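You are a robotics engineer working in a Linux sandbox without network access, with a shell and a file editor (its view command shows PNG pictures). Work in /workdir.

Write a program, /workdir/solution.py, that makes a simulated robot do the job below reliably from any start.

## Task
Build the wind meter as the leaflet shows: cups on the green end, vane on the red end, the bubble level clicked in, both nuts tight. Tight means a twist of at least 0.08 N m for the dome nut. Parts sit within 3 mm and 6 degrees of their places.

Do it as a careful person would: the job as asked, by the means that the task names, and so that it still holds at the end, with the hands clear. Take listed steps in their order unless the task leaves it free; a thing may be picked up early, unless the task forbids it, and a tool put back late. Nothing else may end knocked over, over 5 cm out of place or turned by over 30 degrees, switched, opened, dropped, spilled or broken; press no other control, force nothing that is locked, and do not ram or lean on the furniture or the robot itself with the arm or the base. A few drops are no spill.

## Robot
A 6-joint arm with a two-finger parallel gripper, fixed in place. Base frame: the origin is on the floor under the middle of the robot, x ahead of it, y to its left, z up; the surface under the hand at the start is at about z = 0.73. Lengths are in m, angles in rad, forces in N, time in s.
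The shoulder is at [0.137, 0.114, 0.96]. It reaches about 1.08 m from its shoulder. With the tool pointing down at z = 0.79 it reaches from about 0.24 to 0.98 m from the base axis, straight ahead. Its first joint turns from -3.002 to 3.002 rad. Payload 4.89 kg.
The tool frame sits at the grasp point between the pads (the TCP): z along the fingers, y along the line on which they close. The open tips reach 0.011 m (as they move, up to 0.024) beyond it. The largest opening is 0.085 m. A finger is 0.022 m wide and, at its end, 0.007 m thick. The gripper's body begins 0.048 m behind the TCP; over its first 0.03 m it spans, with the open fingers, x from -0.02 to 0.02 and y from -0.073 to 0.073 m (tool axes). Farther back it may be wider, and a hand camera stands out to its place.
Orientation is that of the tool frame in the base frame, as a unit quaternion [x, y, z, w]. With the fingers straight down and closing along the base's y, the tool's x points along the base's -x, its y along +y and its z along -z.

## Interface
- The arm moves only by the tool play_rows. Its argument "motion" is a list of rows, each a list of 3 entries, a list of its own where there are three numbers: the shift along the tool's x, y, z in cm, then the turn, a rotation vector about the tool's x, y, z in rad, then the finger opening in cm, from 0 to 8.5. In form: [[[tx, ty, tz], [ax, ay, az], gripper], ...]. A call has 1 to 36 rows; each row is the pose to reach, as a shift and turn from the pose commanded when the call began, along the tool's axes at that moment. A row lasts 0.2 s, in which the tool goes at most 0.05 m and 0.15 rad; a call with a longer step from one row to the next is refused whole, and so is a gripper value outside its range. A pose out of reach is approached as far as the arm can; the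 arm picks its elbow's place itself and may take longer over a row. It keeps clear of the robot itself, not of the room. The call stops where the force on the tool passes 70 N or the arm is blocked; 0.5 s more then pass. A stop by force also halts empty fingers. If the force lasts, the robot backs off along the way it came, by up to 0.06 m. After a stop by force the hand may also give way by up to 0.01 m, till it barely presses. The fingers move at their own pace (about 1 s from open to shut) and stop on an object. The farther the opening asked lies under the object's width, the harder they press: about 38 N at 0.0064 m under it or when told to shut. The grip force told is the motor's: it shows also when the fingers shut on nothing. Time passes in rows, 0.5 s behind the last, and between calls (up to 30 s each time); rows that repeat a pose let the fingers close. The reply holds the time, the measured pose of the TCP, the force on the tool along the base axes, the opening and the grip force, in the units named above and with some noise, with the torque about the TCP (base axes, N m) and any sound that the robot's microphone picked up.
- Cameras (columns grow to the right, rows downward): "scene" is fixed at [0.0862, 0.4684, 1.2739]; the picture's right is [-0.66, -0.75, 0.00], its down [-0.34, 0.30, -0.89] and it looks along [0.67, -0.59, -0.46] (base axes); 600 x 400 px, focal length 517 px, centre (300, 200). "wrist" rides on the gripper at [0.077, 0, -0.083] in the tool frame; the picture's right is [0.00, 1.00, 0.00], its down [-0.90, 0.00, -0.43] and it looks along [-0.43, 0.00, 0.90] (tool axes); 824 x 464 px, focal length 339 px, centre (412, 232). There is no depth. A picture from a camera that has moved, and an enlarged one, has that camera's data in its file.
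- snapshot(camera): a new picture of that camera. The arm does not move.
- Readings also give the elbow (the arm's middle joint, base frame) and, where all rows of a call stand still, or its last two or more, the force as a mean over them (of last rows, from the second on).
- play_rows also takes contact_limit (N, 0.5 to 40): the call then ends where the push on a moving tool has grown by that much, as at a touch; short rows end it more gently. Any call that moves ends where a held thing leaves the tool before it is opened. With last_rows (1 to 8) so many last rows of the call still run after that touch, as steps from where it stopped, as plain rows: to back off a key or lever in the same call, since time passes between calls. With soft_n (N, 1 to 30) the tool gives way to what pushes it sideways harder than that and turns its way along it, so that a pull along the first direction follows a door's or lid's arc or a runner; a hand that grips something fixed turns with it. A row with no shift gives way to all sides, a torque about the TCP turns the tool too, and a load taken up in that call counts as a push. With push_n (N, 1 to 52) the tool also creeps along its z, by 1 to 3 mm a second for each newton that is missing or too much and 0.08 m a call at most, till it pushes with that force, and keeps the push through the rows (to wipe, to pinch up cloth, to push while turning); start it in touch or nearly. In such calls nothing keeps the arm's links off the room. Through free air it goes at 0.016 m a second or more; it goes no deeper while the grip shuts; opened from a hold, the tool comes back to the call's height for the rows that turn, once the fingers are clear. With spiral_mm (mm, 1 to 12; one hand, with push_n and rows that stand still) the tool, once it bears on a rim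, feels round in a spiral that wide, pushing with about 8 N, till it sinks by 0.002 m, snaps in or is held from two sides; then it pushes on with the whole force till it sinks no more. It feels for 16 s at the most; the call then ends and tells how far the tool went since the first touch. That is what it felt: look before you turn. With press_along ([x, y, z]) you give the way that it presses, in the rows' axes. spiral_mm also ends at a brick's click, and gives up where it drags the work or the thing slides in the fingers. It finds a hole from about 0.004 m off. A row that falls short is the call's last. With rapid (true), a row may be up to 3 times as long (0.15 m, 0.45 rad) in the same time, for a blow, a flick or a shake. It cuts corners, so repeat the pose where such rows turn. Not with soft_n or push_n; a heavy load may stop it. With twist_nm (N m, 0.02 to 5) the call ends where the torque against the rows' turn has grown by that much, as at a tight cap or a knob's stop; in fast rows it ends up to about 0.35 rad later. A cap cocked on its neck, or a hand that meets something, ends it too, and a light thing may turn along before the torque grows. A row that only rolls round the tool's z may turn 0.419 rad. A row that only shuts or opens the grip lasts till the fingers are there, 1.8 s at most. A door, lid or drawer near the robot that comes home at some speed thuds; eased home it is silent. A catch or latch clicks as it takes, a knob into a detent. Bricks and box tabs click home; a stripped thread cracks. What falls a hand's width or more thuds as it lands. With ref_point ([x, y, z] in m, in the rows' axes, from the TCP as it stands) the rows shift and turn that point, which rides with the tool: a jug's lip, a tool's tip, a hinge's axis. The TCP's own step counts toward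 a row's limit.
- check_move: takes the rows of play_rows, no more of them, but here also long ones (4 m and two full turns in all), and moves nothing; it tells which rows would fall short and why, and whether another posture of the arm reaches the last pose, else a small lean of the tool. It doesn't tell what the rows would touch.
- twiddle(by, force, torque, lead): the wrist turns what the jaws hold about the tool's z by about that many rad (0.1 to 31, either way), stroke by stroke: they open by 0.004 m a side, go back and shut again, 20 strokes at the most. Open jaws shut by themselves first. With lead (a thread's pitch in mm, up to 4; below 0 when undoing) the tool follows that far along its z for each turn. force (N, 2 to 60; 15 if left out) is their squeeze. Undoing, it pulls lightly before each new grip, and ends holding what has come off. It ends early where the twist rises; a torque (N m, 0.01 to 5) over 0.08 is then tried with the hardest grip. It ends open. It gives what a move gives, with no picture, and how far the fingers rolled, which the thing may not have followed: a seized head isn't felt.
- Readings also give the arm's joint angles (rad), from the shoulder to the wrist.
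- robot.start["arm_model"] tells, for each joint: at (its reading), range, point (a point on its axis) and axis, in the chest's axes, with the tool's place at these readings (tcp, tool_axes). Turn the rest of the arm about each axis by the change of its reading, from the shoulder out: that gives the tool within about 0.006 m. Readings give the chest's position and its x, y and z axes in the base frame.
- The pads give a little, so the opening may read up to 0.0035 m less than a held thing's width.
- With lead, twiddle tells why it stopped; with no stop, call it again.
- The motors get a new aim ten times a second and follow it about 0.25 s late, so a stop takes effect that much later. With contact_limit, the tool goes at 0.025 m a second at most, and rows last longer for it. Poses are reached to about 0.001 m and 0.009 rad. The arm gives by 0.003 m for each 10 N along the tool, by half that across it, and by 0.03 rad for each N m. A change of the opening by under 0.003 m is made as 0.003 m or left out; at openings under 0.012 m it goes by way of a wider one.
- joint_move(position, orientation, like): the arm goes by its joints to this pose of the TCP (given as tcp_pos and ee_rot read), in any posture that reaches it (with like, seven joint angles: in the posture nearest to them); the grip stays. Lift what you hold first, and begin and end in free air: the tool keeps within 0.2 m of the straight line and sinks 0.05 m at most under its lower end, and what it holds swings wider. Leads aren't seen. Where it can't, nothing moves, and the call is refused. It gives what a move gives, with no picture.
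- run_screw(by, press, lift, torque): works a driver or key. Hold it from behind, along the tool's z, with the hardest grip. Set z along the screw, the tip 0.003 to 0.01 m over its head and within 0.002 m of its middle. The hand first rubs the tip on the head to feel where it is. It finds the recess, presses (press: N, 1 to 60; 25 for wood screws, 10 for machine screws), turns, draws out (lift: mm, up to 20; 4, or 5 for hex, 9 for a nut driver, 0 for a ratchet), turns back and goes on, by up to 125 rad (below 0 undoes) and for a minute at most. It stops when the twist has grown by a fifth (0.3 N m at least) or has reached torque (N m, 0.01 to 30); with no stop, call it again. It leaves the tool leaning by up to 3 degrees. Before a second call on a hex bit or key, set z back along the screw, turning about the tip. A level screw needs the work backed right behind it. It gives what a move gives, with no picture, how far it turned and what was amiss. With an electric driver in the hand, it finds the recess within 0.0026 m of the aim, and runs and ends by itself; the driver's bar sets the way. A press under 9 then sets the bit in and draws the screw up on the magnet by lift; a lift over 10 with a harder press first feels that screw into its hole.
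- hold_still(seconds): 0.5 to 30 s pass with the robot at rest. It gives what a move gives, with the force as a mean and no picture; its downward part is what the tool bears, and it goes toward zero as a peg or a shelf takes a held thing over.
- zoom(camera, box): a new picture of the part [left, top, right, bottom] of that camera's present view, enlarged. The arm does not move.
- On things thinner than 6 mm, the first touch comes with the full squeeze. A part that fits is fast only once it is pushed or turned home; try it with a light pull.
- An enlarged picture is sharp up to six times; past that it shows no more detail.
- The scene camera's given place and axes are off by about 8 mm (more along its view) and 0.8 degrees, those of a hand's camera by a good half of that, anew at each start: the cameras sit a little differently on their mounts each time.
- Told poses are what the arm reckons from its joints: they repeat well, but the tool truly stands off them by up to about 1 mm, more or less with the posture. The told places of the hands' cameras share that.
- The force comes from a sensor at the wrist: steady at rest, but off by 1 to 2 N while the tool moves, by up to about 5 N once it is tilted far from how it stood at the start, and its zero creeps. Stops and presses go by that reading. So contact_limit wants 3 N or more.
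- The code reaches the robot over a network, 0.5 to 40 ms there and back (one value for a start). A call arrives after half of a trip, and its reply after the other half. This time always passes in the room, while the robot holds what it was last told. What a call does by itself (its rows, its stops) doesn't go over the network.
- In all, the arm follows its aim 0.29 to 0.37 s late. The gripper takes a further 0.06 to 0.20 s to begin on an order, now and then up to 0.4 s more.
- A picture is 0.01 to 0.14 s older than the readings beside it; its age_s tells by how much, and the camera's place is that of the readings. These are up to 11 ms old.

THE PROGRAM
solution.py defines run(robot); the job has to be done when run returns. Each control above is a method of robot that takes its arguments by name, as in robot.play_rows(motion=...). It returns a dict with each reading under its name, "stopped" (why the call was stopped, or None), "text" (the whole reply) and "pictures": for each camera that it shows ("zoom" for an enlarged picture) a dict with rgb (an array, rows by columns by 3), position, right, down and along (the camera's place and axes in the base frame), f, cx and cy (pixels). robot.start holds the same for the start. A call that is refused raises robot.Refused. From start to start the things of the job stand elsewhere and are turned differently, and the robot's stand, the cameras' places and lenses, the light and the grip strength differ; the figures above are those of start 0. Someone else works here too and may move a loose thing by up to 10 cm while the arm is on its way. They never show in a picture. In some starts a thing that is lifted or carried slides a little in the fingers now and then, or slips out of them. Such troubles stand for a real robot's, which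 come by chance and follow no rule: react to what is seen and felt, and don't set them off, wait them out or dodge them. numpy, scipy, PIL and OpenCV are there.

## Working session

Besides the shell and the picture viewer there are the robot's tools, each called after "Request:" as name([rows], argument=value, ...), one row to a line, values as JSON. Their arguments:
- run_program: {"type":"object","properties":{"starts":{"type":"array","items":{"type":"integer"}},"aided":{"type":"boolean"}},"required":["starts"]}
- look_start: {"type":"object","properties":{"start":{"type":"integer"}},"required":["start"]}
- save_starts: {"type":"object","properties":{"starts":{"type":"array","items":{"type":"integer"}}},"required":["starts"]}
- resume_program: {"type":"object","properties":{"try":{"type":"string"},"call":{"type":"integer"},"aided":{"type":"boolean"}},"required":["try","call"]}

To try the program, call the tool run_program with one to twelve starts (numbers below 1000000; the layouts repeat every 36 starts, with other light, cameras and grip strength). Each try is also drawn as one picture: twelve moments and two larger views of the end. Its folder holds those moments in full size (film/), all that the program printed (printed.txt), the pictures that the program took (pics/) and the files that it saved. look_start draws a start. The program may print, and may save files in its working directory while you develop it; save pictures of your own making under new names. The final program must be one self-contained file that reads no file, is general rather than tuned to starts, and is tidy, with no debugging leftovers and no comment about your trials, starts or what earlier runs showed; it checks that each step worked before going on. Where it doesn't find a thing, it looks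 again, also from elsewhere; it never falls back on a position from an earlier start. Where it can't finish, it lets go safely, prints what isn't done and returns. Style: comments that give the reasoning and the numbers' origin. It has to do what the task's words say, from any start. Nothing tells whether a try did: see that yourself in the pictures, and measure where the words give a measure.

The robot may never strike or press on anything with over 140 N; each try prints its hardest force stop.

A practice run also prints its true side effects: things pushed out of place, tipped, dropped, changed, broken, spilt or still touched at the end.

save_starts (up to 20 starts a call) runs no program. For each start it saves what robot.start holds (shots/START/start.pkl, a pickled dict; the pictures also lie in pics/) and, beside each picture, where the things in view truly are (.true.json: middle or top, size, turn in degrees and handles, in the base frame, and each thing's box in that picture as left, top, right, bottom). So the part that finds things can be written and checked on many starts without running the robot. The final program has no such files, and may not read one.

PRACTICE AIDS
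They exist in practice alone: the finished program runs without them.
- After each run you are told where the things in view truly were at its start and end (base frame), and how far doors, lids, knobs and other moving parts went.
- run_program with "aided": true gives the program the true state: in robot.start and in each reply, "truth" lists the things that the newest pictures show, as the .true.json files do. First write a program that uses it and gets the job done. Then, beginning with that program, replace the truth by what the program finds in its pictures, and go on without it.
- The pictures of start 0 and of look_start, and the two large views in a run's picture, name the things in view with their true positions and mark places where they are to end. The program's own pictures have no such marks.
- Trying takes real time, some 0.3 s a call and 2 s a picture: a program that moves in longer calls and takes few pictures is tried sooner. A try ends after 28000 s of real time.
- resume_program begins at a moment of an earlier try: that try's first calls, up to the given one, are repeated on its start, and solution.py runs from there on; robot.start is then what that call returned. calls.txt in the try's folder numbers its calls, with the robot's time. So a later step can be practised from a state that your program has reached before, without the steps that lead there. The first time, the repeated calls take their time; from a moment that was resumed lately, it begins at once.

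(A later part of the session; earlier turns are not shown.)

```bash
cd /workdir/dev; sed -n 1,270p p8_job.py
```

```text
# ----------------------------------------------------------------------------------------
# The job
# ----------------------------------------------------------------------------------------

TIGHT = 0.14    # N m; the 0.08 asked for, and room for the wrist's sensor to read high
LEVEL_HEIGHT = 51.7 * MM


class End:
    """One end of the cross arm: its shaft, and the heights in mm at which its parts come to sit."""

    def __init__(self, offset, top, heights, sockets):
        self.offset, self.top = offset, top * MM
        self.heights = {shape: height * MM for shape, height in heights.items()}
        self.sockets = sockets      # what goes into the hub, by the socket's angle
        self.filled = {}
        self.tip = None             # where the shaft's tip is
        self.measured = False       # whether its height has been seen too
        self.parts = []

    def part(self, *shapes):
        return next((part for part in self.parts if part.shape in shapes), None)

    @property
    def rotor(self):
        """The hub and what stands in its sockets."""
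        return [part for part in self.parts if part.shape in HUBS + PEGGED]

    def seat(self, shape):
        return shift(self.tip + (self.heights[shape] - self.top) * Z)


def socket_at(angle):
    """A part's place in a hub's frame."""
    return turn(angle * Z) @ shift([SOCKET_RADIUS, 0, HUB_FACE + STEM_HALF])


def about(point, angle):
    return shift(point) @ turn(angle * Z) @ shift(-point)


class Job(Hands):
    def __init__(self, robot):
        super().__init__(robot)
        self.green = End(GREEN, 135.6, {SPEED_SENSOR: 51, TALL_HOUSING: 51, BEARING: 98, CUP_HUB: 104.4, NUT: 126.6},
                         {angle * DEG: CUP for angle in (0, 120, 240)})
        self.red = End(RED, 113.6, {DIRECTION_SENSOR: 51, SHORT_HOUSING: 51, BEARING: 76, VANE_HUB: 82.4, NUT: 104.6},
                       {np.pi: TAIL, 0.0: POINTER})
        self.ends = self.green, self.red
        self.fitted = []

    # Keeping track

    @property
    def cross_arm(self):
        return self.all(CROSS_ARM)[0]

    @property
    def north(self):
        """The way that the arrow on the cross arm points."""
        return heading(self.red.tip - self.green.tip)

    @property
    def loose(self):
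        return [thing for thing in self.things if thing.shape in PARTS and thing not in self.fitted]

    @property
    def wanted(self):
        """The parts that should be lying about."""
        shapes = list(PARTS)
        for thing in self.fitted + [self.held] * bool(self.held):
            shapes.remove(thing.shape)
        return shapes

    def loose_parts(self, shape):
        """Those of a shape: lying ones first, which need a free hub, then by the room round them."""
        found = [thing for thing in self.loose if thing.shape is shape]
        if not found:
            raise Trouble(f"the {shape.name} is not in sight")
        return sorted(found, key=lambda part: (part.place[2, 2] > 0.9, -self.space(part).tree.query(part.middle)[0]))

    def take_stock(self, views):
        plan = self.plan_of(views)
        self.things = take_stock(plan, FIXTURES, [])
        if not self.all(CROSS_ARM):
            raise Trouble("the cross arm is not in sight")
        self.things += take_stock(plan, PARTS, self.things)
        self.things += [Thing(BEARING_STAND, raised(t.place, -ORIGIN_HEIGHT[BEARING])) for t in self.all(BEARING)]
        for end in self.ends:
            end.tip = apply(self.cross_arm.place @ end.offset, end.top * Z)
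        print("   stock", len(self.things), [(t.shape.name[:9], round(t.score, 2)) for t in self.things if getattr(t, "score", 1) < 0.45])    #DEV

    def find_everything(self):
        views = self.first_survey()
        self.take_stock(views)
        if not any(self.calibrate_on(bearing, views)
                   for bearing in sorted(self.all(BEARING), key=lambda thing: length(thing.middle - self.arm.base))):
            raise Trouble("the camera could not be squared up")
        self.take_stock(views)
        if len(self.loose) < len(PARTS):
            self.survey_again(20 * DEG)

    def survey_again(self, slant=0.0):
        views = self.overview(slant)
        for found in take_stock(self.plan_of(views), FIXTURES, []):
            for known in self.all(found.shape) or [found]:
                if found.shape is CROSS_ARM:
                    # Once the housings are on, its two ends look alike.
                    place = found.place @ turn((found.place[:3, 0] @ known.place[:3, 0] < 0) * np.pi * Z)
                    if length(apply(place, CROSS_ARM.skin) - known.points).max() > 4 * MM:
                        self.move_assembly(place @ inverse(known.place))
                else:
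                    self.things = [thing for thing in self.things if thing is not known] + [found]
        kept = [thing for thing in self.things if thing not in self.loose]
        plan = self.plan_of(views, [self.cross_arm] + self.fitted)
        self.things = kept + take_stock(plan, self.wanted, [t for t in kept if t.shape is not BEARING_STAND])
        print("   again", len(self.loose), "of", len(self.wanted), [(t.shape.name[:9], round(t.score, 2)) for t in self.loose if t.score < 0.45])    #DEV

    def move_assembly(self, change):
        for thing in [self.cross_arm] + self.fitted:
            thing.place = change @ thing.place
        for end in self.ends:
            end.tip = apply(change, end.tip)

    def note_tip(self, end, tip):
        for part in end.parts:
            part.place = shift(tip - end.tip) @ part.place
        end.tip = tip
        middle = (self.green.tip + self.red.tip) / 2
        self.cross_arm.place = shift([*middle[:2], MAT_TOP]) @ turn(self.north * Z)

    def note_turn(self, end, angle):
        for part in end.rotor:
            part.place = about(end.tip, angle) @ part.place

    def note_fitted(self, part, seat, end):
        part.place = seat
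        self.fitted.append(part)
        end.parts.append(part)

    def note_loose(self, part, end):
        self.fitted.remove(part)
        end.parts.remove(part)
        end.filled = {angle: other for angle, other in end.filled.items() if other is not part}

    def find_tip(self, end, near):
        """Look at a shaft's tip: twice, unless its height is known."""
        place, views = shift(end.tip), []
        points = apply(place, SHAFT_TIP.skin[SHAFT_TIP.skin[:, 2] > -9 * MM])
        for slant in (0,) if end.measured else (30 * DEG, 0):
            views.append(self.look_at([self.cross_arm] + end.parts, points, near, slant, views, distance=0.14))
            views[-1].covers = end.rotor[:1]
            place = locate(views[-1:], SHAFT_TIP, place, 9 * MM)[0]
            place = locate(views[-1:], SHAFT_TIP, place, 2 * MM)[0]
        place, met = fit(views, SHAFT_TIP, place, slack([3, 3, 0.1 if end.measured else 2], 0.01))
        print("   tip", round(met, 2), show(place)[:3], "moved", (place[:3, 3] - end.tip) / MM); tile("tip", views, SHAFT_TIP, place)    #DEV
        if met < 0.5:
            raise Trouble("the tip of a shaft is not where it was")
        end.measured = True
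        self.note_tip(end, place[:3, 3])

    def find_rotor(self, end, near):
        """Look from two sides at a hub, which may have turned on its shaft. Gives the views."""
        hub, views = end.rotor[0], []
        top = end.part(NUT) or Thing(SHAFT_TIP, shift(end.tip))
        whole = assembled("rotor", [(part.shape, inverse(hub.place) @ part.place) for part in end.rotor + [top]])
        place, points = hub.place, hub.middle + 1.4 * (hub.points - hub.middle)
        for slant in (0, 35 * DEG):
            views.append(self.look_at([self.cross_arm] + end.parts, points, near, slant, views))
            if len(views) == 1:
                place = locate(views, whole, place, 6 * MM, 60 * DEG if hub.shape is CUP_HUB else np.pi)[0]
        place, met = locate(views, whole, place, 2 * MM, 4 * DEG)
        if len(end.filled) < len(end.sockets):
            # Parts droop in their sockets, so the hub alone gives the last tenths.
            for view in views:
                view.covers = [Thing(part.shape, place @ inverse(hub.place) @ part.place) for part in end.rotor[1:]]
            place, met = fit(views, hub.shape, place, slack([2, 2, 0.5], [0.05, 0.05, 3]))
        print("   rotor", round(met, 2), show(place), "moved", show(inverse(hub.place) @ place)); tile("rotor", views, hub.shape if len(end.filled) < len(end.sockets) else whole, place)    #DEV
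        if met < 0.3:
            raise Trouble(f"the {hub.shape.name} is not where it was")
        self.note_turn(end, heading(place[:3, 0]) - heading(hub.place[:3, 0]))
        self.note_tip(end, end.tip + (place[:3, 3] - hub.place[:3, 3]) * (1, 1, 0))
        return views

    def over(self, end):
        return shift(end.tip + 60 * MM * Z) @ pointing_down(self.arm.bearing(end.tip))

    # Moves that several steps share

    def carry(self, shape, ends, seat, travel, yaws=YAWS, leans=LEANS):
        """Take a round part, unless it is in the hand already, and hold it just over its way in.

        seat is a function, as the cross arm is looked at on the way. Gives the place aimed at.
        """
        if not self.held:
            seats = [(seat() @ turn(yaw * Z), 0) for yaw in yaws]
            self.take(*self.plan_pick(self.loose_parts(shape), round_grips(shape, leans), seats, travel)[:2])
        turned = turn(yaws[self.choose_seat([seat() @ turn(yaw * Z) for yaw in yaws], travel)] * Z)
        for end in ends:
            self.find_tip(end, self.hand_for(raised(seat() @ turned, travel + 20 * MM)))
        place = seat() @ turned
        self.go(self.hand_for(raised(place, travel + 15 * MM)))
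        self.check_held()
        self.arm.settle(self.hand_for(raised(place, travel + 3 * MM)))
        return place

    def push(self, height, hardest, end=None, sound=None):
        """Push down, 2.5 mm or about 5 N at a time, until the tool stands firm near a height.

        The cross arm starts to tip at 9 N on an end, 65 mm outside its foot. Aiming inward
        holds it up by its shaft. Gives how far short of the height the tool has stayed.
        """
        arm = self.arm
        arm.move(rest=2)
        start, zero, force, inward, stalls = arm.aim, arm.force[2], 0.0, np.zeros(3), 0
        sag = start[2, 3] - arm.place[2, 3]
        for depth in np.arange(1, 40) * 2.5 * MM:
            before = arm.place[2, 3]
            if end:
                lever = 65 * MM / (before - MAT_TOP - 20 * MM)
                inward = unit((self.cross_arm.middle - end.tip) * (1, 1, 0)) * max(force - 6, 0) * lever
            stopped = arm.move(shift(inward / STIFFNESS - depth * Z) @ start, step=5 * MM, rest=2)
            force, short = arm.force[2] - zero, arm.place[2, 3] - height
            print("      push %.1f" % (short / MM), arm.force, (arm.place[:2, 3] - start[:2, 3]) / MM, arm.width)    #DEV
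            stalls = stalls + 1 if before - arm.place[2, 3] < 0.7 * MM and short < 0.5 * MM else 0
            if stopped or force > hardest or short < -3 * MM or stalls == 2 or (sound and sound in arm.told):
                break
        arm.move(shift((arm.place[2, 3] + sag - start[2, 3] + 0.5 * MM) * Z) @ start, step=5 * MM, rest=1)
        return short

    def tips_over(self, top, opening, clear):
        """Bring the fingertips clear above top, whose y is the line to close on. Gives the hand on it."""
        arm = self.arm
        hands = [top @ pads_on(0, yaw, 0, opening, 0) for yaw in (0, np.pi)]
        hands = [hand for hand in hands if arm.solve(raised(hand, clear)) is not None]
        if not hands:
            raise Trouble("there is no room to press")
        hand = min(hands, key=lambda h: abs(arm.solve(raised(h, clear))[5] - arm.joints[5]))
        self.go(raised(hand, clear), opening)
        return hand

    def press_with_tips(self, hand, hardest, end=None, sound=None):
        arm = self.arm
        clear = arm.aim[2, 3] - hand[2, 3]
        arm.settle(raised(hand, clear))
        arm.feel(-(clear + 2 * MM) * Z, step=2 * MM)
        print("   tips touch %.1f" % ((arm.place[2, 3] - hand[2, 3]) / MM), arm.width)    #DEV
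        short = self.push(hand[2, 3], hardest, end, sound)
        self.rise(clear - short)
        return short

    def turn_rotor(self, end, angle):
        """Turn a hub on its shaft by its rim. The pads sit 6 mm toward a socket, clear of the other two."""
        arm, hub, space = self.arm, end.rotor[0], self.space(*end.rotor)
        width = HOLDS[hub.shape][0] * MM
        options = []
        for socket, yaw, lean in itertools.product(end.sockets, (0, np.pi), LEANS[:5]):
            hand = hub.place @ turn(socket * Z) @ shift(6 * MM * X) @ pads_on(7 * MM, yaw, lean, width, 0)
            path = [about(hub.place[:3, 3], share * angle) @ hand for share in np.linspace(0, 1, 13)]
            joints = [arm.solve(raised(hand, 40 * MM)) for hand in path]
            if (all(j is not None for j in joints) and np.abs(np.diff(joints, axis=0)).max() < 1
                    and min(hand_gap(path[0], width + PLAY, part.points) for part in end.rotor) > 1.5 * MM
                    and min(space.gap(hand, width + PLAY) for hand in path) > 1.5 * MM):
                options.append((10 * abs(lean) + abs(joints[0][5] - arm.joints[5]), path))
        if not options:
            raise Trouble(f"the {hub.shape.name} cannot be turned")
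        path = min(options, key=lambda option: option[0])[1]
        self.go(raised(path[0], 40 * MM), width + PLAY)
```

```bash
cd /workdir/dev; sed -n 270,530p p8_job.py; cat mk.sh lg.sh ed.py
```

```text
        self.go(raised(path[0], 40 * MM), width + PLAY)
        arm.move(raised(path[0], 28 * MM))
        if not arm.feel(-28 * MM * Z, step=3 * MM):
            arm.grip(width - SQUEEZE)
            stopped = arm.move(*path[1:], rest=2, twist_nm=0.3)
            print("   turned", np.degrees(angle), arm.width, arm.force, stopped, re.findall("ft_torque.*", arm.told)[-2:])    #DEV
            self.note_turn(end, heading(arm.place[:3, 1]) - heading(path[0][:3, 1]))
            arm.grip(width + PLAY)
        self.rise(path[0][2, 3] + 40 * MM - arm.aim[2, 3])

    # The steps

    def bring_near(self):
        """Slide the cross arm in a little if the fingers cannot point straight down over a shaft."""
        arm, cross_arm, width = self.arm, self.cross_arm, 28 * MM

        def in_reach(change):
            tips = [apply(change, end.tip) for end in self.ends]
            return all(arm.solve(shift(tip + 45 * MM * Z + 5 * MM * level_way(arm.bearing(tip)))
                                 @ pointing_down(arm.bearing(tip))) is not None for tip in tips)

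        if in_reach(SAME):
            return
        space, middle, inward = self.space(cross_arm), cross_arm.place[:3, 3], arm.bearing(cross_arm.middle) + np.pi
        # It stays within 4 cm and 21 degrees of where it stood.
        moves = sorted(itertools.product(np.arange(0, 41, 5) * MM, np.arange(-75, 76, 25) * DEG, np.arange(-21, 22, 3) * DEG),
                       key=lambda move: move[0] + 0.002 * abs(move[1]) + 0.07 * abs(move[2]))
        hands = [cross_arm.place @ pads_on(38 * MM, yaw, lean, width, 0) for lean in LEANS[:3] for yaw in (0, np.pi)]
        for (way, veer, turned), hand in itertools.product(moves, hands):
            changes = [shift(share * way * level_way(inward + veer)) @ about(middle, share * turned) for share in (0, 0.5, 1)]
            if (in_reach(changes[-1]) and arm.solve(raised(hand, 40 * MM)) is not None
                    and all(space.gap(change @ hand, width + PLAY) > 4 * MM for change in changes)
                    and all(space.tree.query(apply(change, cross_arm.points))[0].min() > 4 * MM for change in changes[1:])):
                break
        else:
            raise Trouble("there is no room to bring the cross arm within reach")
        print("   bring", way, np.degrees([veer, turned]))    #DEV
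        self.go(raised(hand, 40 * MM), width + PLAY)
        arm.move(raised(hand, 22 * MM))
        if arm.feel(-22 * MM * Z, step=3 * MM) or abs(arm.grip(width - SQUEEZE) - width) > 3 * MM:
            arm.grip(width + PLAY)
            self.rise(30 * MM)
            raise Trouble("the fingers missed the cross arm")
        before = arm.place
        arm.move(raised(hand, 2 * MM), raised(changes[-1] @ hand, 2 * MM), changes[-1] @ hand, step=4 * MM, rest=2)
        print("   dragged", show(inverse(changes[-1] @ hand) @ arm.place), arm.force)    #DEV
        self.move_assembly(changes[-1] if length((arm.place - changes[-1] @ before)[:3, 3]) < 3 * MM else SAME)
        arm.grip(width + PLAY)
        self.rise(40 * MM)
        self.survey_again()
        if not in_reach(shift(4 * MM * level_way(inward))):
            raise Trouble("the cross arm did not come within reach")

    def click_level_in(self):
        arm = self.arm

        def seat():
            return shift(np.mean([end.tip + (LEVEL_HEIGHT - end.top) * Z for end in self.ends], 0))

        for _ in range(3):
            place = self.carry(LEVEL, self.ends, seat, 3 * MM)
            arm.told = ""
            self.push(self.hand_for(place)[2, 3] - 0.5 * MM, 45, sound="snap")
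            level = self.let_go(25 * MM)
            if "snap" not in arm.told:
                # The fingers may slide along it before it clicks; their tips cannot.
                self.inspect(level)
                if length((level.place - place)[:2, 3]) > 1.2 * MM:
                    continue
                hand = self.tips_over(raised(self.cross_arm.place, place[2, 3] + 12 * MM - MAT_TOP), 0, 12 * MM)
                if self.press_with_tips(raised(hand, -0.5 * MM), 55, sound="snap") > 1 * MM and "snap" not in arm.told:
                    continue
            level.place = place
            self.fitted.append(level)
            return
        raise Trouble("the bubble level does not click in")

    def slide_on(self, shape, end):
        """Sensors, housings and hubs slide freely down their shaft."""
        yaws = {VANE_HUB: [self.north], CUP_HUB: self.arm.bearing(end.tip) + np.array([90, 210, 330]) * DEG}.get(shape, YAWS)
        travel = end.top - end.heights[shape]
        seat = self.carry(shape, [end], lambda: end.seat(shape), travel, yaws)
        # The rows are short where the bore meets the tip and the end of the thread, and at the seat.
        bore = travel - {TALL_HOUSING: 46, SHORT_HOUSING: 24}.get(shape, 4) * MM
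        self.lower(seat, ((bore + 9 * MM, 3 * MM), (bore - 11 * MM, 1.5 * MM), (6 * MM, 3 * MM), (-5 * MM, 1 * MM)), 3 * MM)
        self.note_fitted(self.let_go(travel + 15 * MM), seat, end)

    def press_bearing_on(self, end):
        """It takes some 25 N all the way, twice what the pads hold. So it is set on, then pushed."""
        travel = end.top - end.heights[BEARING]
        if not end.part(BEARING):
            seat = self.carry(BEARING, [end], lambda: end.seat(BEARING), travel, leans=LEANS[:3])
            self.arm.feel(-7 * MM * Z)
            self.push(self.hand_for(raised(seat, travel - 2 * MM))[2, 3], 11, end)
            self.note_fitted(self.let_go(18 * MM), seat, end)
        # The fingers close along the beam, so that one of them keeps the shaft from leaning out.
        bearing, across = end.part(BEARING), turn((self.north + np.pi / 2) * Z)
        self.tips_over(raised(end.seat(BEARING), 6 * MM) @ across, 10 * MM, travel + 12 * MM)
        view = self.look(apply(shift(end.tip - 8 * MM * Z), 2 * BEARING.skin))
        places = spread(raised(end.seat(BEARING), travel / 2), (shift, Z, travel / 2, 0.5 * MM))
        place = places[rate_places([view], BEARING, places, 1 * MM).argmax()]
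        place, met = locate([view], BEARING, place, 1.5 * MM, rise=1)
        print("   bearing", round(met, 2), show(inverse(end.seat(BEARING)) @ place)); tile("bearing", [view], BEARING, place)    #DEV
        if met < 0.4:
            self.note_loose(bearing, end)
            raise Trouble("the ball bearing did not stay on its shaft")
        hand = self.tips_over(raised(end.seat(BEARING), 6 * MM) @ across, 10 * MM, travel + 6 * MM)
        short = self.press_with_tips(hand, 60, end)
        self.find_tip(end, self.arm.aim)
        if short > 1.2 * MM:
            raise Trouble("the ball bearing is not home")

    def plug_in(self, shape, end, count=1):
        """Stand a cup, the tail or the pointer in a socket, unless so many are there already."""
        arm, hub = self.arm, end.rotor[0]
        if sum(part.shape is shape for part in end.parts) >= count:
            return
        free = [angle for angle, kind in end.sockets.items() if kind is shape and angle not in end.filled]
        if not self.held:
            turns = np.arange(-180, 180, 15) * DEG
            options = list(itertools.product(free, turns))
            seats = [(hub.place @ socket_at(angle + turned), (3 + abs(turned)) * bool(turned)) for angle, turned in options]
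            # The hub may be turned first, so its other parts count as they stand to the socket.
            others = np.concatenate([apply(inverse(socket_at(free[0])) @ socket_at(angle), kind.skin)
                                     for angle, kind in end.sockets.items() if angle != free[0]])
            grips = [grip for grip in stem_grips(shape) if hand_gap(grip.hand, grip.width + PLAY, others) > 3 * MM]
            part, grip, number = self.plan_pick(self.loose_parts(shape), grips, seats, 2 * PEG_DEPTH, end.rotor[1:])
            if options[number][1]:
                self.turn_rotor(end, options[number][1])
                self.inspect(part)
            self.take(part, grip)
        angle = free[self.choose_seat([hub.place @ socket_at(angle) for angle in free], 2 * PEG_DEPTH)]
        self.find_rotor(end, self.hand_for(raised(hub.place @ socket_at(angle), 40 * MM)))
        seat = hub.place @ socket_at(angle)
        self.go(self.hand_for(raised(seat, 32 * MM)), flipped=is_sideways(self.hand_for(seat)))
        self.check_held()
        arm.settle(self.hand_for(raised(seat, PEG_DEPTH + 5 * MM)))
        self.lower(seat, ((-4 * MM, 1 * MM),), 4.5 * MM)
        part = end.filled[angle] = self.let_go(30 * MM)
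        self.note_fitted(part, seat, end)
        try:
            self.check_plugged(part, end, angle)
        except Trouble:
            self.note_loose(part, end)
            raise

    def check_plugged(self, part, end, angle):
        """A part's play lets it droop by some 5 degrees, which lifts its head by 1 mm, until the nut is on."""
        hub = end.rotor[0]
        for _ in range(2):
            self.inspect(part, [2, 4, 6])
            seen, part.place = part.place, hub.place @ socket_at(angle)
            self.note_turn(end, wrap(heading(seen[:3, 0]) - heading(part.place[:3, 0])))
            off = inverse(part.place) @ seen
            print("   sits", show(off))    #DEV
            if length(off[:2, 3]) > 3.5 * MM or off[2, 2] < np.cos(11 * DEG):
                break
            if off[2, 3] < 2.5 * MM:
                return
            self.press_with_tips(self.tips_over(part.place @ shift([4 * MM, 0, STEM_HALF]), 0, 18 * MM), 10, end)
        raise Trouble(f"the {part.shape.name} does not sit in its socket")

    def align(self, end):
        """Turn a rotor as the leaflet draws it: a cup toward the middle, the pointer along the arrow."""
        hub = end.rotor[0]
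        for _ in range(3):
            self.find_rotor(end, self.over(end))
            angle = wrap(self.north - heading(hub.place[:3, 0]), 2 * np.pi / (3 if hub.shape is CUP_HUB else 1))
            print("   off north %.1f" % np.degrees(angle))    #DEV
            if abs(angle) < 3 * DEG:
                return
            self.turn_rotor(end, angle)

    def screw_nut_on(self, end):
        """The thread takes six turns, after which the twist rises."""
        arm, width, travel = self.arm, HOLDS[NUT][0] * MM, end.top - end.heights[NUT]
        if not end.part(NUT):
            seat = self.carry(NUT, [end], lambda: end.seat(NUT), travel, leans=LEANS[:1])
            arm.feel(-9 * MM * Z)
            print("   nut touch", show(inverse(seat) @ arm.place @ self.held.place))    #DEV
            arm.move(raised(arm.aim, -1.5 * MM))
            self.things.append(self.held)
            self.note_fitted(self.held, raised(seat, 6 * MM), end)
            self.held, arm.loaded = None, False
        else:
            hand = shift(end.part(NUT).place[:3, 3]) @ pads_on(3 * MM, arm.bearing(end.tip), 0, width)
            self.go(raised(hand, 25 * MM), width + PLAY)
            if arm.feel(-25 * MM * Z, step=3 * MM):
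                self.rise(25 * MM)
                raise Trouble("the fingers met something at a dome nut")
        nut, turned, stopped = end.part(NUT), 0.0, None
        for _ in range(6):
            rolled, stopped = arm.twiddle(min(31, 52 - turned), TIGHT)
            turned += rolled
            if stopped or turned > 48:
                break
        arm.grip(max(arm.width, width + PLAY))
        self.rise(30 * MM)
        nut.place = end.seat(NUT)
        views = self.find_rotor(end, self.over(end))
        places = spread(raised(end.seat(NUT), 3 * MM), (shift, Z, 5 * MM, 0.3 * MM))
        nut.place, met = fit(views, NUT, places[rate_places(views, NUT, places, 0.3 * MM).argmax()], slack([1, 1, 1], 0.01))
        print("   nut", round(met, 2), round(turned, 1), stopped, show(inverse(end.seat(NUT)) @ nut.place)); tile("nut", views, NUT, nut.place)    #DEV
        if met < 0.3:
            self.note_loose(nut, end)
            raise Trouble("a dome nut did not stay on its shaft")
        if "twist" not in (stopped or "") or nut.place[2, 3] - end.seat(NUT)[2, 3] > 2 * MM:
            raise Trouble("a dome nut is not tight")

    def steps(self):
        """The leaflet's steps, in its order."""
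        green, red = self.ends
        return [("find the parts", self.find_everything),
                ("bring the cross arm within reach", self.bring_near),
                ("click the bubble level in", self.click_level_in),
                ("put the speed sensor on", self.slide_on, SPEED_SENSOR, green),
                ("put the direction sensor on", self.slide_on, DIRECTION_SENSOR, red),
                ("put the tall housing on", self.slide_on, TALL_HOUSING, green),
                ("put the short housing on", self.slide_on, SHORT_HOUSING, red),
                ("press the green end's bearing on", self.press_bearing_on, green),
                ("press the red end's bearing on", self.press_bearing_on, red),
                ("put the cup hub on", self.slide_on, CUP_HUB, green),
                ("put the vane hub on", self.slide_on, VANE_HUB, red),
                ("plug the first cup in", self.plug_in, CUP, green, 1),
                ("plug the second cup in", self.plug_in, CUP, green, 2),
                ("plug the third cup in", self.plug_in, CUP, green, 3),
                ("plug the tail in", self.plug_in, TAIL, red),
                ("plug the pointer in", self.plug_in, POINTER, red),
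                ("turn the cups as drawn", self.align, green),
                ("turn the vane as drawn", self.align, red),
                ("screw the green end's nut tight", self.screw_nut_on, green),
                ("screw the red end's nut tight", self.screw_nut_on, red)]

    def attempt(self, step, *arguments):
        """Do a step. After a trouble, look over the bench again, each time from elsewhere, and retry."""
        for slant in (None, 0.0, 20 * DEG, -12 * DEG, 10 * DEG):
            try:
                if slant is not None:
                    self.recover(slant)
                return step(*arguments)
            except (Trouble, self.arm.robot.Refused) as trouble:
                print(f"Trouble: {trouble}")
                last = trouble
        raise Trouble(last)

    def recover(self, slant):
        arm = self.arm
        if self.held and not arm.holding:
            self.held, arm.loaded = None, False
        if self.all(CROSS_ARM):
            self.survey_again(slant)

    def withdraw(self):
        """Lay down what the hand still holds, and stand clear of the work."""
        if self.held and self.arm.holding:
            places = self.spare_places(self.held)
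            self.set_down(places[self.choose_seat(places, 10 * MM)])
        spot = self.arm.base + 0.45 * level_way(heading(self.arm.place[:3, 3] - self.arm.base)) + 0.07 * Z
        self.go(shift(spot) @ pointing_down(self.arm.bearing(spot)))
#!/bin/bash
cd /workdir/dev; cat p[0-9]*.py d_dev.py "$@" > ../solution.py; python -m pyflakes ../solution.py 2>/dev/null | head; python -m py_compile ../solution.py
#!/bin/bash
# compact log: lg.sh run
head -3000 /workdir/runs/$1/log.txt | sed -E 's/stops so far: [0-9]+, the hardest at [0-9]+ N( \| )?//; s/\(the readings are from after.*//; s/np.float64//g; s/ +/ /g; s/\[ /[/g; s/ \]/]/g; s/-0\. /0 /g; s/\. / /g' | grep -vE '^ \[[0-9]+ [a-z_]+\] $' | grep -v '^ tile' | cut -c1-${2:-220}
def edit(f,*pairs):
    f='/workdir/dev/'+f; s=open(f).read()
    for a,b in zip(pairs[::2],pairs[1::2]):
        if isinstance(a,tuple):
            i=s.index(a[0]); j=len(s) if a[1] is None else s.index(a[1],i+1); s=s[:i]+b+s[j:]
        else:
            assert s.count(a)>=1,(f,a); s=s.replace(a,b)
    open(f,'w').write(s)
```

```bash
cd /workdir/dev; cat tl.py | head -50; time python t16.py 1 3 4 5 6 7 8 9 12 16 2>&1 | cut -c1-200
```

```text
import glob,json,pickle,time,sys,os
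from PIL import Image
for f in sorted(glob.glob("/workdir/dev/p[1-8]*.py")): exec(compile(open(f).read(),f,'exec'))
np.set_printoptions(precision=4, suppress=True, linewidth=200)
def load(f):
    d=json.load(open(f[:-4]+'.json')); d={k:(np.array(v) if isinstance(v,list) else v) for k,v in d.items()}
    d['rgb']=np.array(Image.open(f).convert('RGB')); return d
COR0=shift(np.array([-2.9213,-0.7908,-0.7435])*MM)@turn(np.array([-13.6588,3.9999,10.2507])*MM)
def zooms(run): return sorted(glob.glob(f'/workdir/runs/{run}/pics/*zoom.png'))
def draw(v,items,crop=True,size=400,gamma=.7):
    im=(255*(v.rgb/255.)**gamma).astype(np.uint8).copy(); allp=[]
    for sh,T in items:
        uv=v.project(apply(T,v.outline(sh,T,900)[0])); allp.append(uv)
    uv=np.concatenate(allp)
    if len(uv)==0: return np.zeros((size,size,3),np.uint8)
    lo,hi=uv.min(0),uv.max(0); c=(lo+hi)/2; h=(hi-lo).max()/2*1.12+5; k=size/2/h
    M=np.array([[-k,0,size/2+k*c[0]],[0,-k,size/2+k*c[1]]]); im=cv2.warpAffine(im,M,(size,size),flags=cv2.INTER_CUBIC)
    for p in uv@M[:,:2].T+M[:,2]:
        x,y=np.round(p).astype(int)
        if 0<=x<size-1 and 0<=y<size-1: im[y:y+1+(size>380),x:x+1+(size>380)]=(255,0,255)
    return im
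def sheet(rows,f='/workdir/pics/m.png'):
    R=[np.hstack([np.pad(i,((0,max(j.shape[0] for j in r)-i.shape[0]),(0,4),(0,0))) for i in r]) for r in rows]
    Image.fromarray(np.vstack([np.pad(r,((0,4),(0,max(j.shape[1] for j in R)-r.shape[1]),(0,0))) for r in R])).save(f)
def grid(tiles,n,f='/workdir/pics/m.png'): sheet([tiles[i:i+n] for i in range(0,len(tiles),n)],f)
def show(T): return np.r_[T[:3,3]*1e3,Rotation.from_matrix(T[:3,:3]).as_euler('ZYX',degrees=True)].round(2)
def sharp(vs,sh,T,sig=.2*MM):
    s=[]
    for v in vs:
        P,W=v.outline(sh,T,700)
        if len(P)<8: continue
        px=v.pixel_size(T[:3,3]); _,_,off,st=v.steps_across(apply(T,P),W@T[:3,:3].T,8)
        s.append((st**2/(st**2+FAINT**2)*np.exp(-.5*(off/max(.8,sig/px))**2)).max(1).mean())
    return np.mean(s)
def tune(make,dims,sets,sl,steps=(.5,.25,.12)):
    dims=dict(dims); Ts=[T for vs,T in sets]
    def ev(d,refit):
        sh=make(**d); tot=0; out=[]
        for (vs,_),T in zip(sets,Ts):
            if refit: T,_=fit(vs,sh,T,sl,reach=.6*MM)
            out.append(T); tot+=sharp(vs,sh,T)
        return tot/len(sets),out
    for st in steps:
        best,Ts=ev(dims,True)
        for k in dims:
            for sg in (1,-1):
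                while True:
                    d=dict(dims);d[k]+=sg*st; s,t=ev(d,REFIT)
                    if s>best+1e-4: best,dims,Ts=s,d,t
                    else: break
1 [853.3  248.24 746.1  156.37  -7.54 151.  ] feasible 6 of 36 cheapest (np.float64(0.8717264721263518), np.float64(7.445427266222308), np.float64(0.8717264721263518), array([ 1.2327, 11.4868, 30.    
1 [976.03 276.94 738.08 156.9  -10.08  89.37] feasible 36 of 140 cheapest (np.float64(1.6801210571343421), np.float64(3.2566370614359172), np.float64(1.6801210571343421), array([ 9.2336, 22.7328, 30. 
1 [625.05 159.63 735.13  55.37  -8.66  86.2 ] feasible 130 of 140 cheapest (np.float64(3.6999999999999202), np.float64(2.0), np.float64(3.6999999999999202), array([ 5.7697, 19.2407, 30.    ]))
3 [836.91 193.6  760.35  89.73   1.83   4.15] feasible 0 of 10 cheapest (np.float64(0.0), np.float64(0.0), np.float64(2.6925824035671506), array([ 0.    ,  5.7617, 30.    ]))
3 [898.28 193.59 760.53  90.06   2.64   3.71] feasible 0 of 10 cheapest (np.float64(0.0), np.float64(0.0), np.float64(2.6925824035672536), array([ 0.    , 10.5929, 30.    ]))
3 [1011.38  301.04  747.17  -50.86    1.1    55.47] feasible 0 of 108 cheapest (-1000.0, np.float64(2.0), np.float64(3.699999999999809), array([-1000., -1000., -1000.]))
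4 [891.71 290.3  740.42 -77.76  -7.65  85.92] feasible 48 of 140 cheapest (np.float64(2.0126838393236843), np.float64(2.0), np.float64(3.6999999999998647), array([ 2.0127,  3.4562, 30.    ]))
4 [878.57 288.3  741.48 143.46  -6.84 126.79] feasible 6 of 100 cheapest (np.float64(1.0366632507885603), np.float64(7.979350694547071), np.float64(1.0366632507885603), array([ 2.6381, 13.834 , 30.   
4 [620.63 194.51 738.07 104.14  -8.33  80.9 ] feasible 124 of 140 cheapest (np.float64(3.6999999999998647), np.float64(2.0), np.float64(3.6999999999998647), array([ 4.7685, 18.1023, 30.    ]))
5 [783.53  38.91 755.22  89.7    4.26   3.77] feasible 0 of 10 cheapest (np.float64(0.0), np.float64(0.0), np.float64(2.6925824035671453), array([ 0.    ,  4.9282, 30.    ]))
5 [846.52  39.02 759.63  89.66   6.69   2.19] feasible 0 of 10 cheapest (np.float64(0.0), np.float64(0.0), np.float64(2.6925824035672434), array([ 0.    ,  9.1614, 30.    ]))
5 [959.45 121.88 740.22  50.35  -4.98 145.14] feasible 0 of 52 cheapest (-1000.0, np.float64(4.094395102393195), np.float64(3.2563233940982697), array([-1000., -1000., -1000.]))
6 [391.06 876.77 737.87 -51.44  -6.2   68.84] feasible 8 of 138 cheapest (np.float64(0.8717264721262769), np.float64(7.445427266222308), np.float64(0.8717264721262769), array([10.8174, 24.3147, 30.   
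6 [335.28 707.52 750.2   56.41  -8.04  95.03] feasible 0 of 140 cheapest (np.float64(0.0), np.float64(2.0), np.float64(3.6999999999998927), array([ 0.    ,  0.    , 29.2751]))
6 [276.93 620.11 740.37  78.98 -14.54  82.71] feasible 2 of 136 cheapest (np.float64(0.6467943532255799), np.float64(9.120943348136864), np.float64(0.7610688134238701), array([ 0.6468,  8.4548, 29.955
7 [1019.48  168.3   733.37   97.66  -10.84   93.52] feasible 8 of 140 cheapest (np.float64(2.4815292857505904), np.float64(6.817108735504349), np.float64(2.4815292857505904), array([ 5.1887, 17.1906, 
7 [834.99 224.75 740.63 -66.35 -19.39  90.07] feasible 50 of 120 cheapest (np.float64(2.432452835116408), np.float64(2.6283185307179586), np.float64(2.8033700926026386), array([ 2.4325, 15.8916, 30.  
7 [682.09 161.9  747.51   0.17  -4.81  79.65] feasible 77 of 140 cheapest (np.float64(3.699999999999972), np.float64(2.0), np.float64(3.699999999999972), array([ 7.0953, 20.3773, 30.    ]))
8 [849.03 148.17 762.74  90.13   6.03   3.04] feasible 0 of 10 cheapest (np.float64(0.0), np.float64(0.0), np.float64(2.692582403567037), array([ 0.    , 12.1544, 30.    ]))
8 [766.38 121.02 748.8   99.86  -1.4   28.83] feasible 2 of 46 cheapest (np.float64(0.6521410870851496), np.float64(6.722713633111153), np.float64(3.006567774607372), array([ 0.6521, 10.5244, 29.3428]
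8 [850.68 311.52 737.13 -37.72  -9.34  95.8 ] feasible 102 of 140 cheapest (np.float64(3.6999999999998647), np.float64(2.0), np.float64(3.6999999999998647), array([ 4.7858, 18.2186, 30.    ]))
9 [ 504.69 -456.07  762.66   43.58    2.7     4.83] feasible 0 of 10 cheapest (np.float64(0.0), np.float64(0.0), np.float64(2.6925824035672328), array([ 0.    , 12.4153, 30.    ]))
9 [ 546.33 -500.5   763.95   44.29    4.65   -2.32] feasible 0 of 10 cheapest (np.float64(0.41435853966677316), np.float64(0.0), np.float64(2.6925824035671324), array([ 0.4144, 13.8698, 30.    ]))
9 [ 682.42 -488.29  741.51  157.75  -10.74  121.48] feasible 46 of 116 cheapest (np.float64(1.3482232058777965), np.float64(2.6283185307179586), np.float64(2.8033700926026155), array([ 1.3482, 12.9358
12 [894.47 243.87 763.46  89.44   4.63   3.45] feasible 0 of 10 cheapest (np.float64(0.0), np.float64(0.0), np.float64(2.6925824035671506), array([ 0.    , 13.1163, 30.    ]))
12 [1046.68  270.82  742.66   92.82   -4.21  146.43] feasible 0 of 44 cheapest (-1000.0, np.float64(4.094395102393195), np.float64(3.256323394098254), array([-1000., -1000., -1000.]))
12 [831.68 243.88 766.87  90.3    1.71  -0.25] feasible 6 of 10 cheapest (np.float64(2.69258240356714), np.float64(0.0), np.float64(2.69258240356714), array([ 4.5427, 18.0367, 30.    ]))
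16 [744.15 146.48 760.64  88.46   5.28   1.93] feasible 0 of 10 cheapest (np.float64(0.0), np.float64(0.0), np.float64(2.6925824035671453), array([ 0.    , 10.6145, 30.    ]))
16 [860.66 185.   748.13 122.23   8.84  78.48] feasible 6 of 136 cheapest (np.float64(1.6806099117055575), np.float64(6.722713633111153), np.float64(3.256323394098365), array([ 1.6806, 15.1044, 30.   
16 [932.58 190.47 738.84  53.71  -4.29  96.98] feasible 38 of 140 cheapest (np.float64(3.6999999999998647), np.float64(2.6283185307179586), np.float64(3.6999999999998647), array([ 3.8736,  9.1287, 20.
real	0m21.531s
user	0m21.283s
sys	0m0.239s
```

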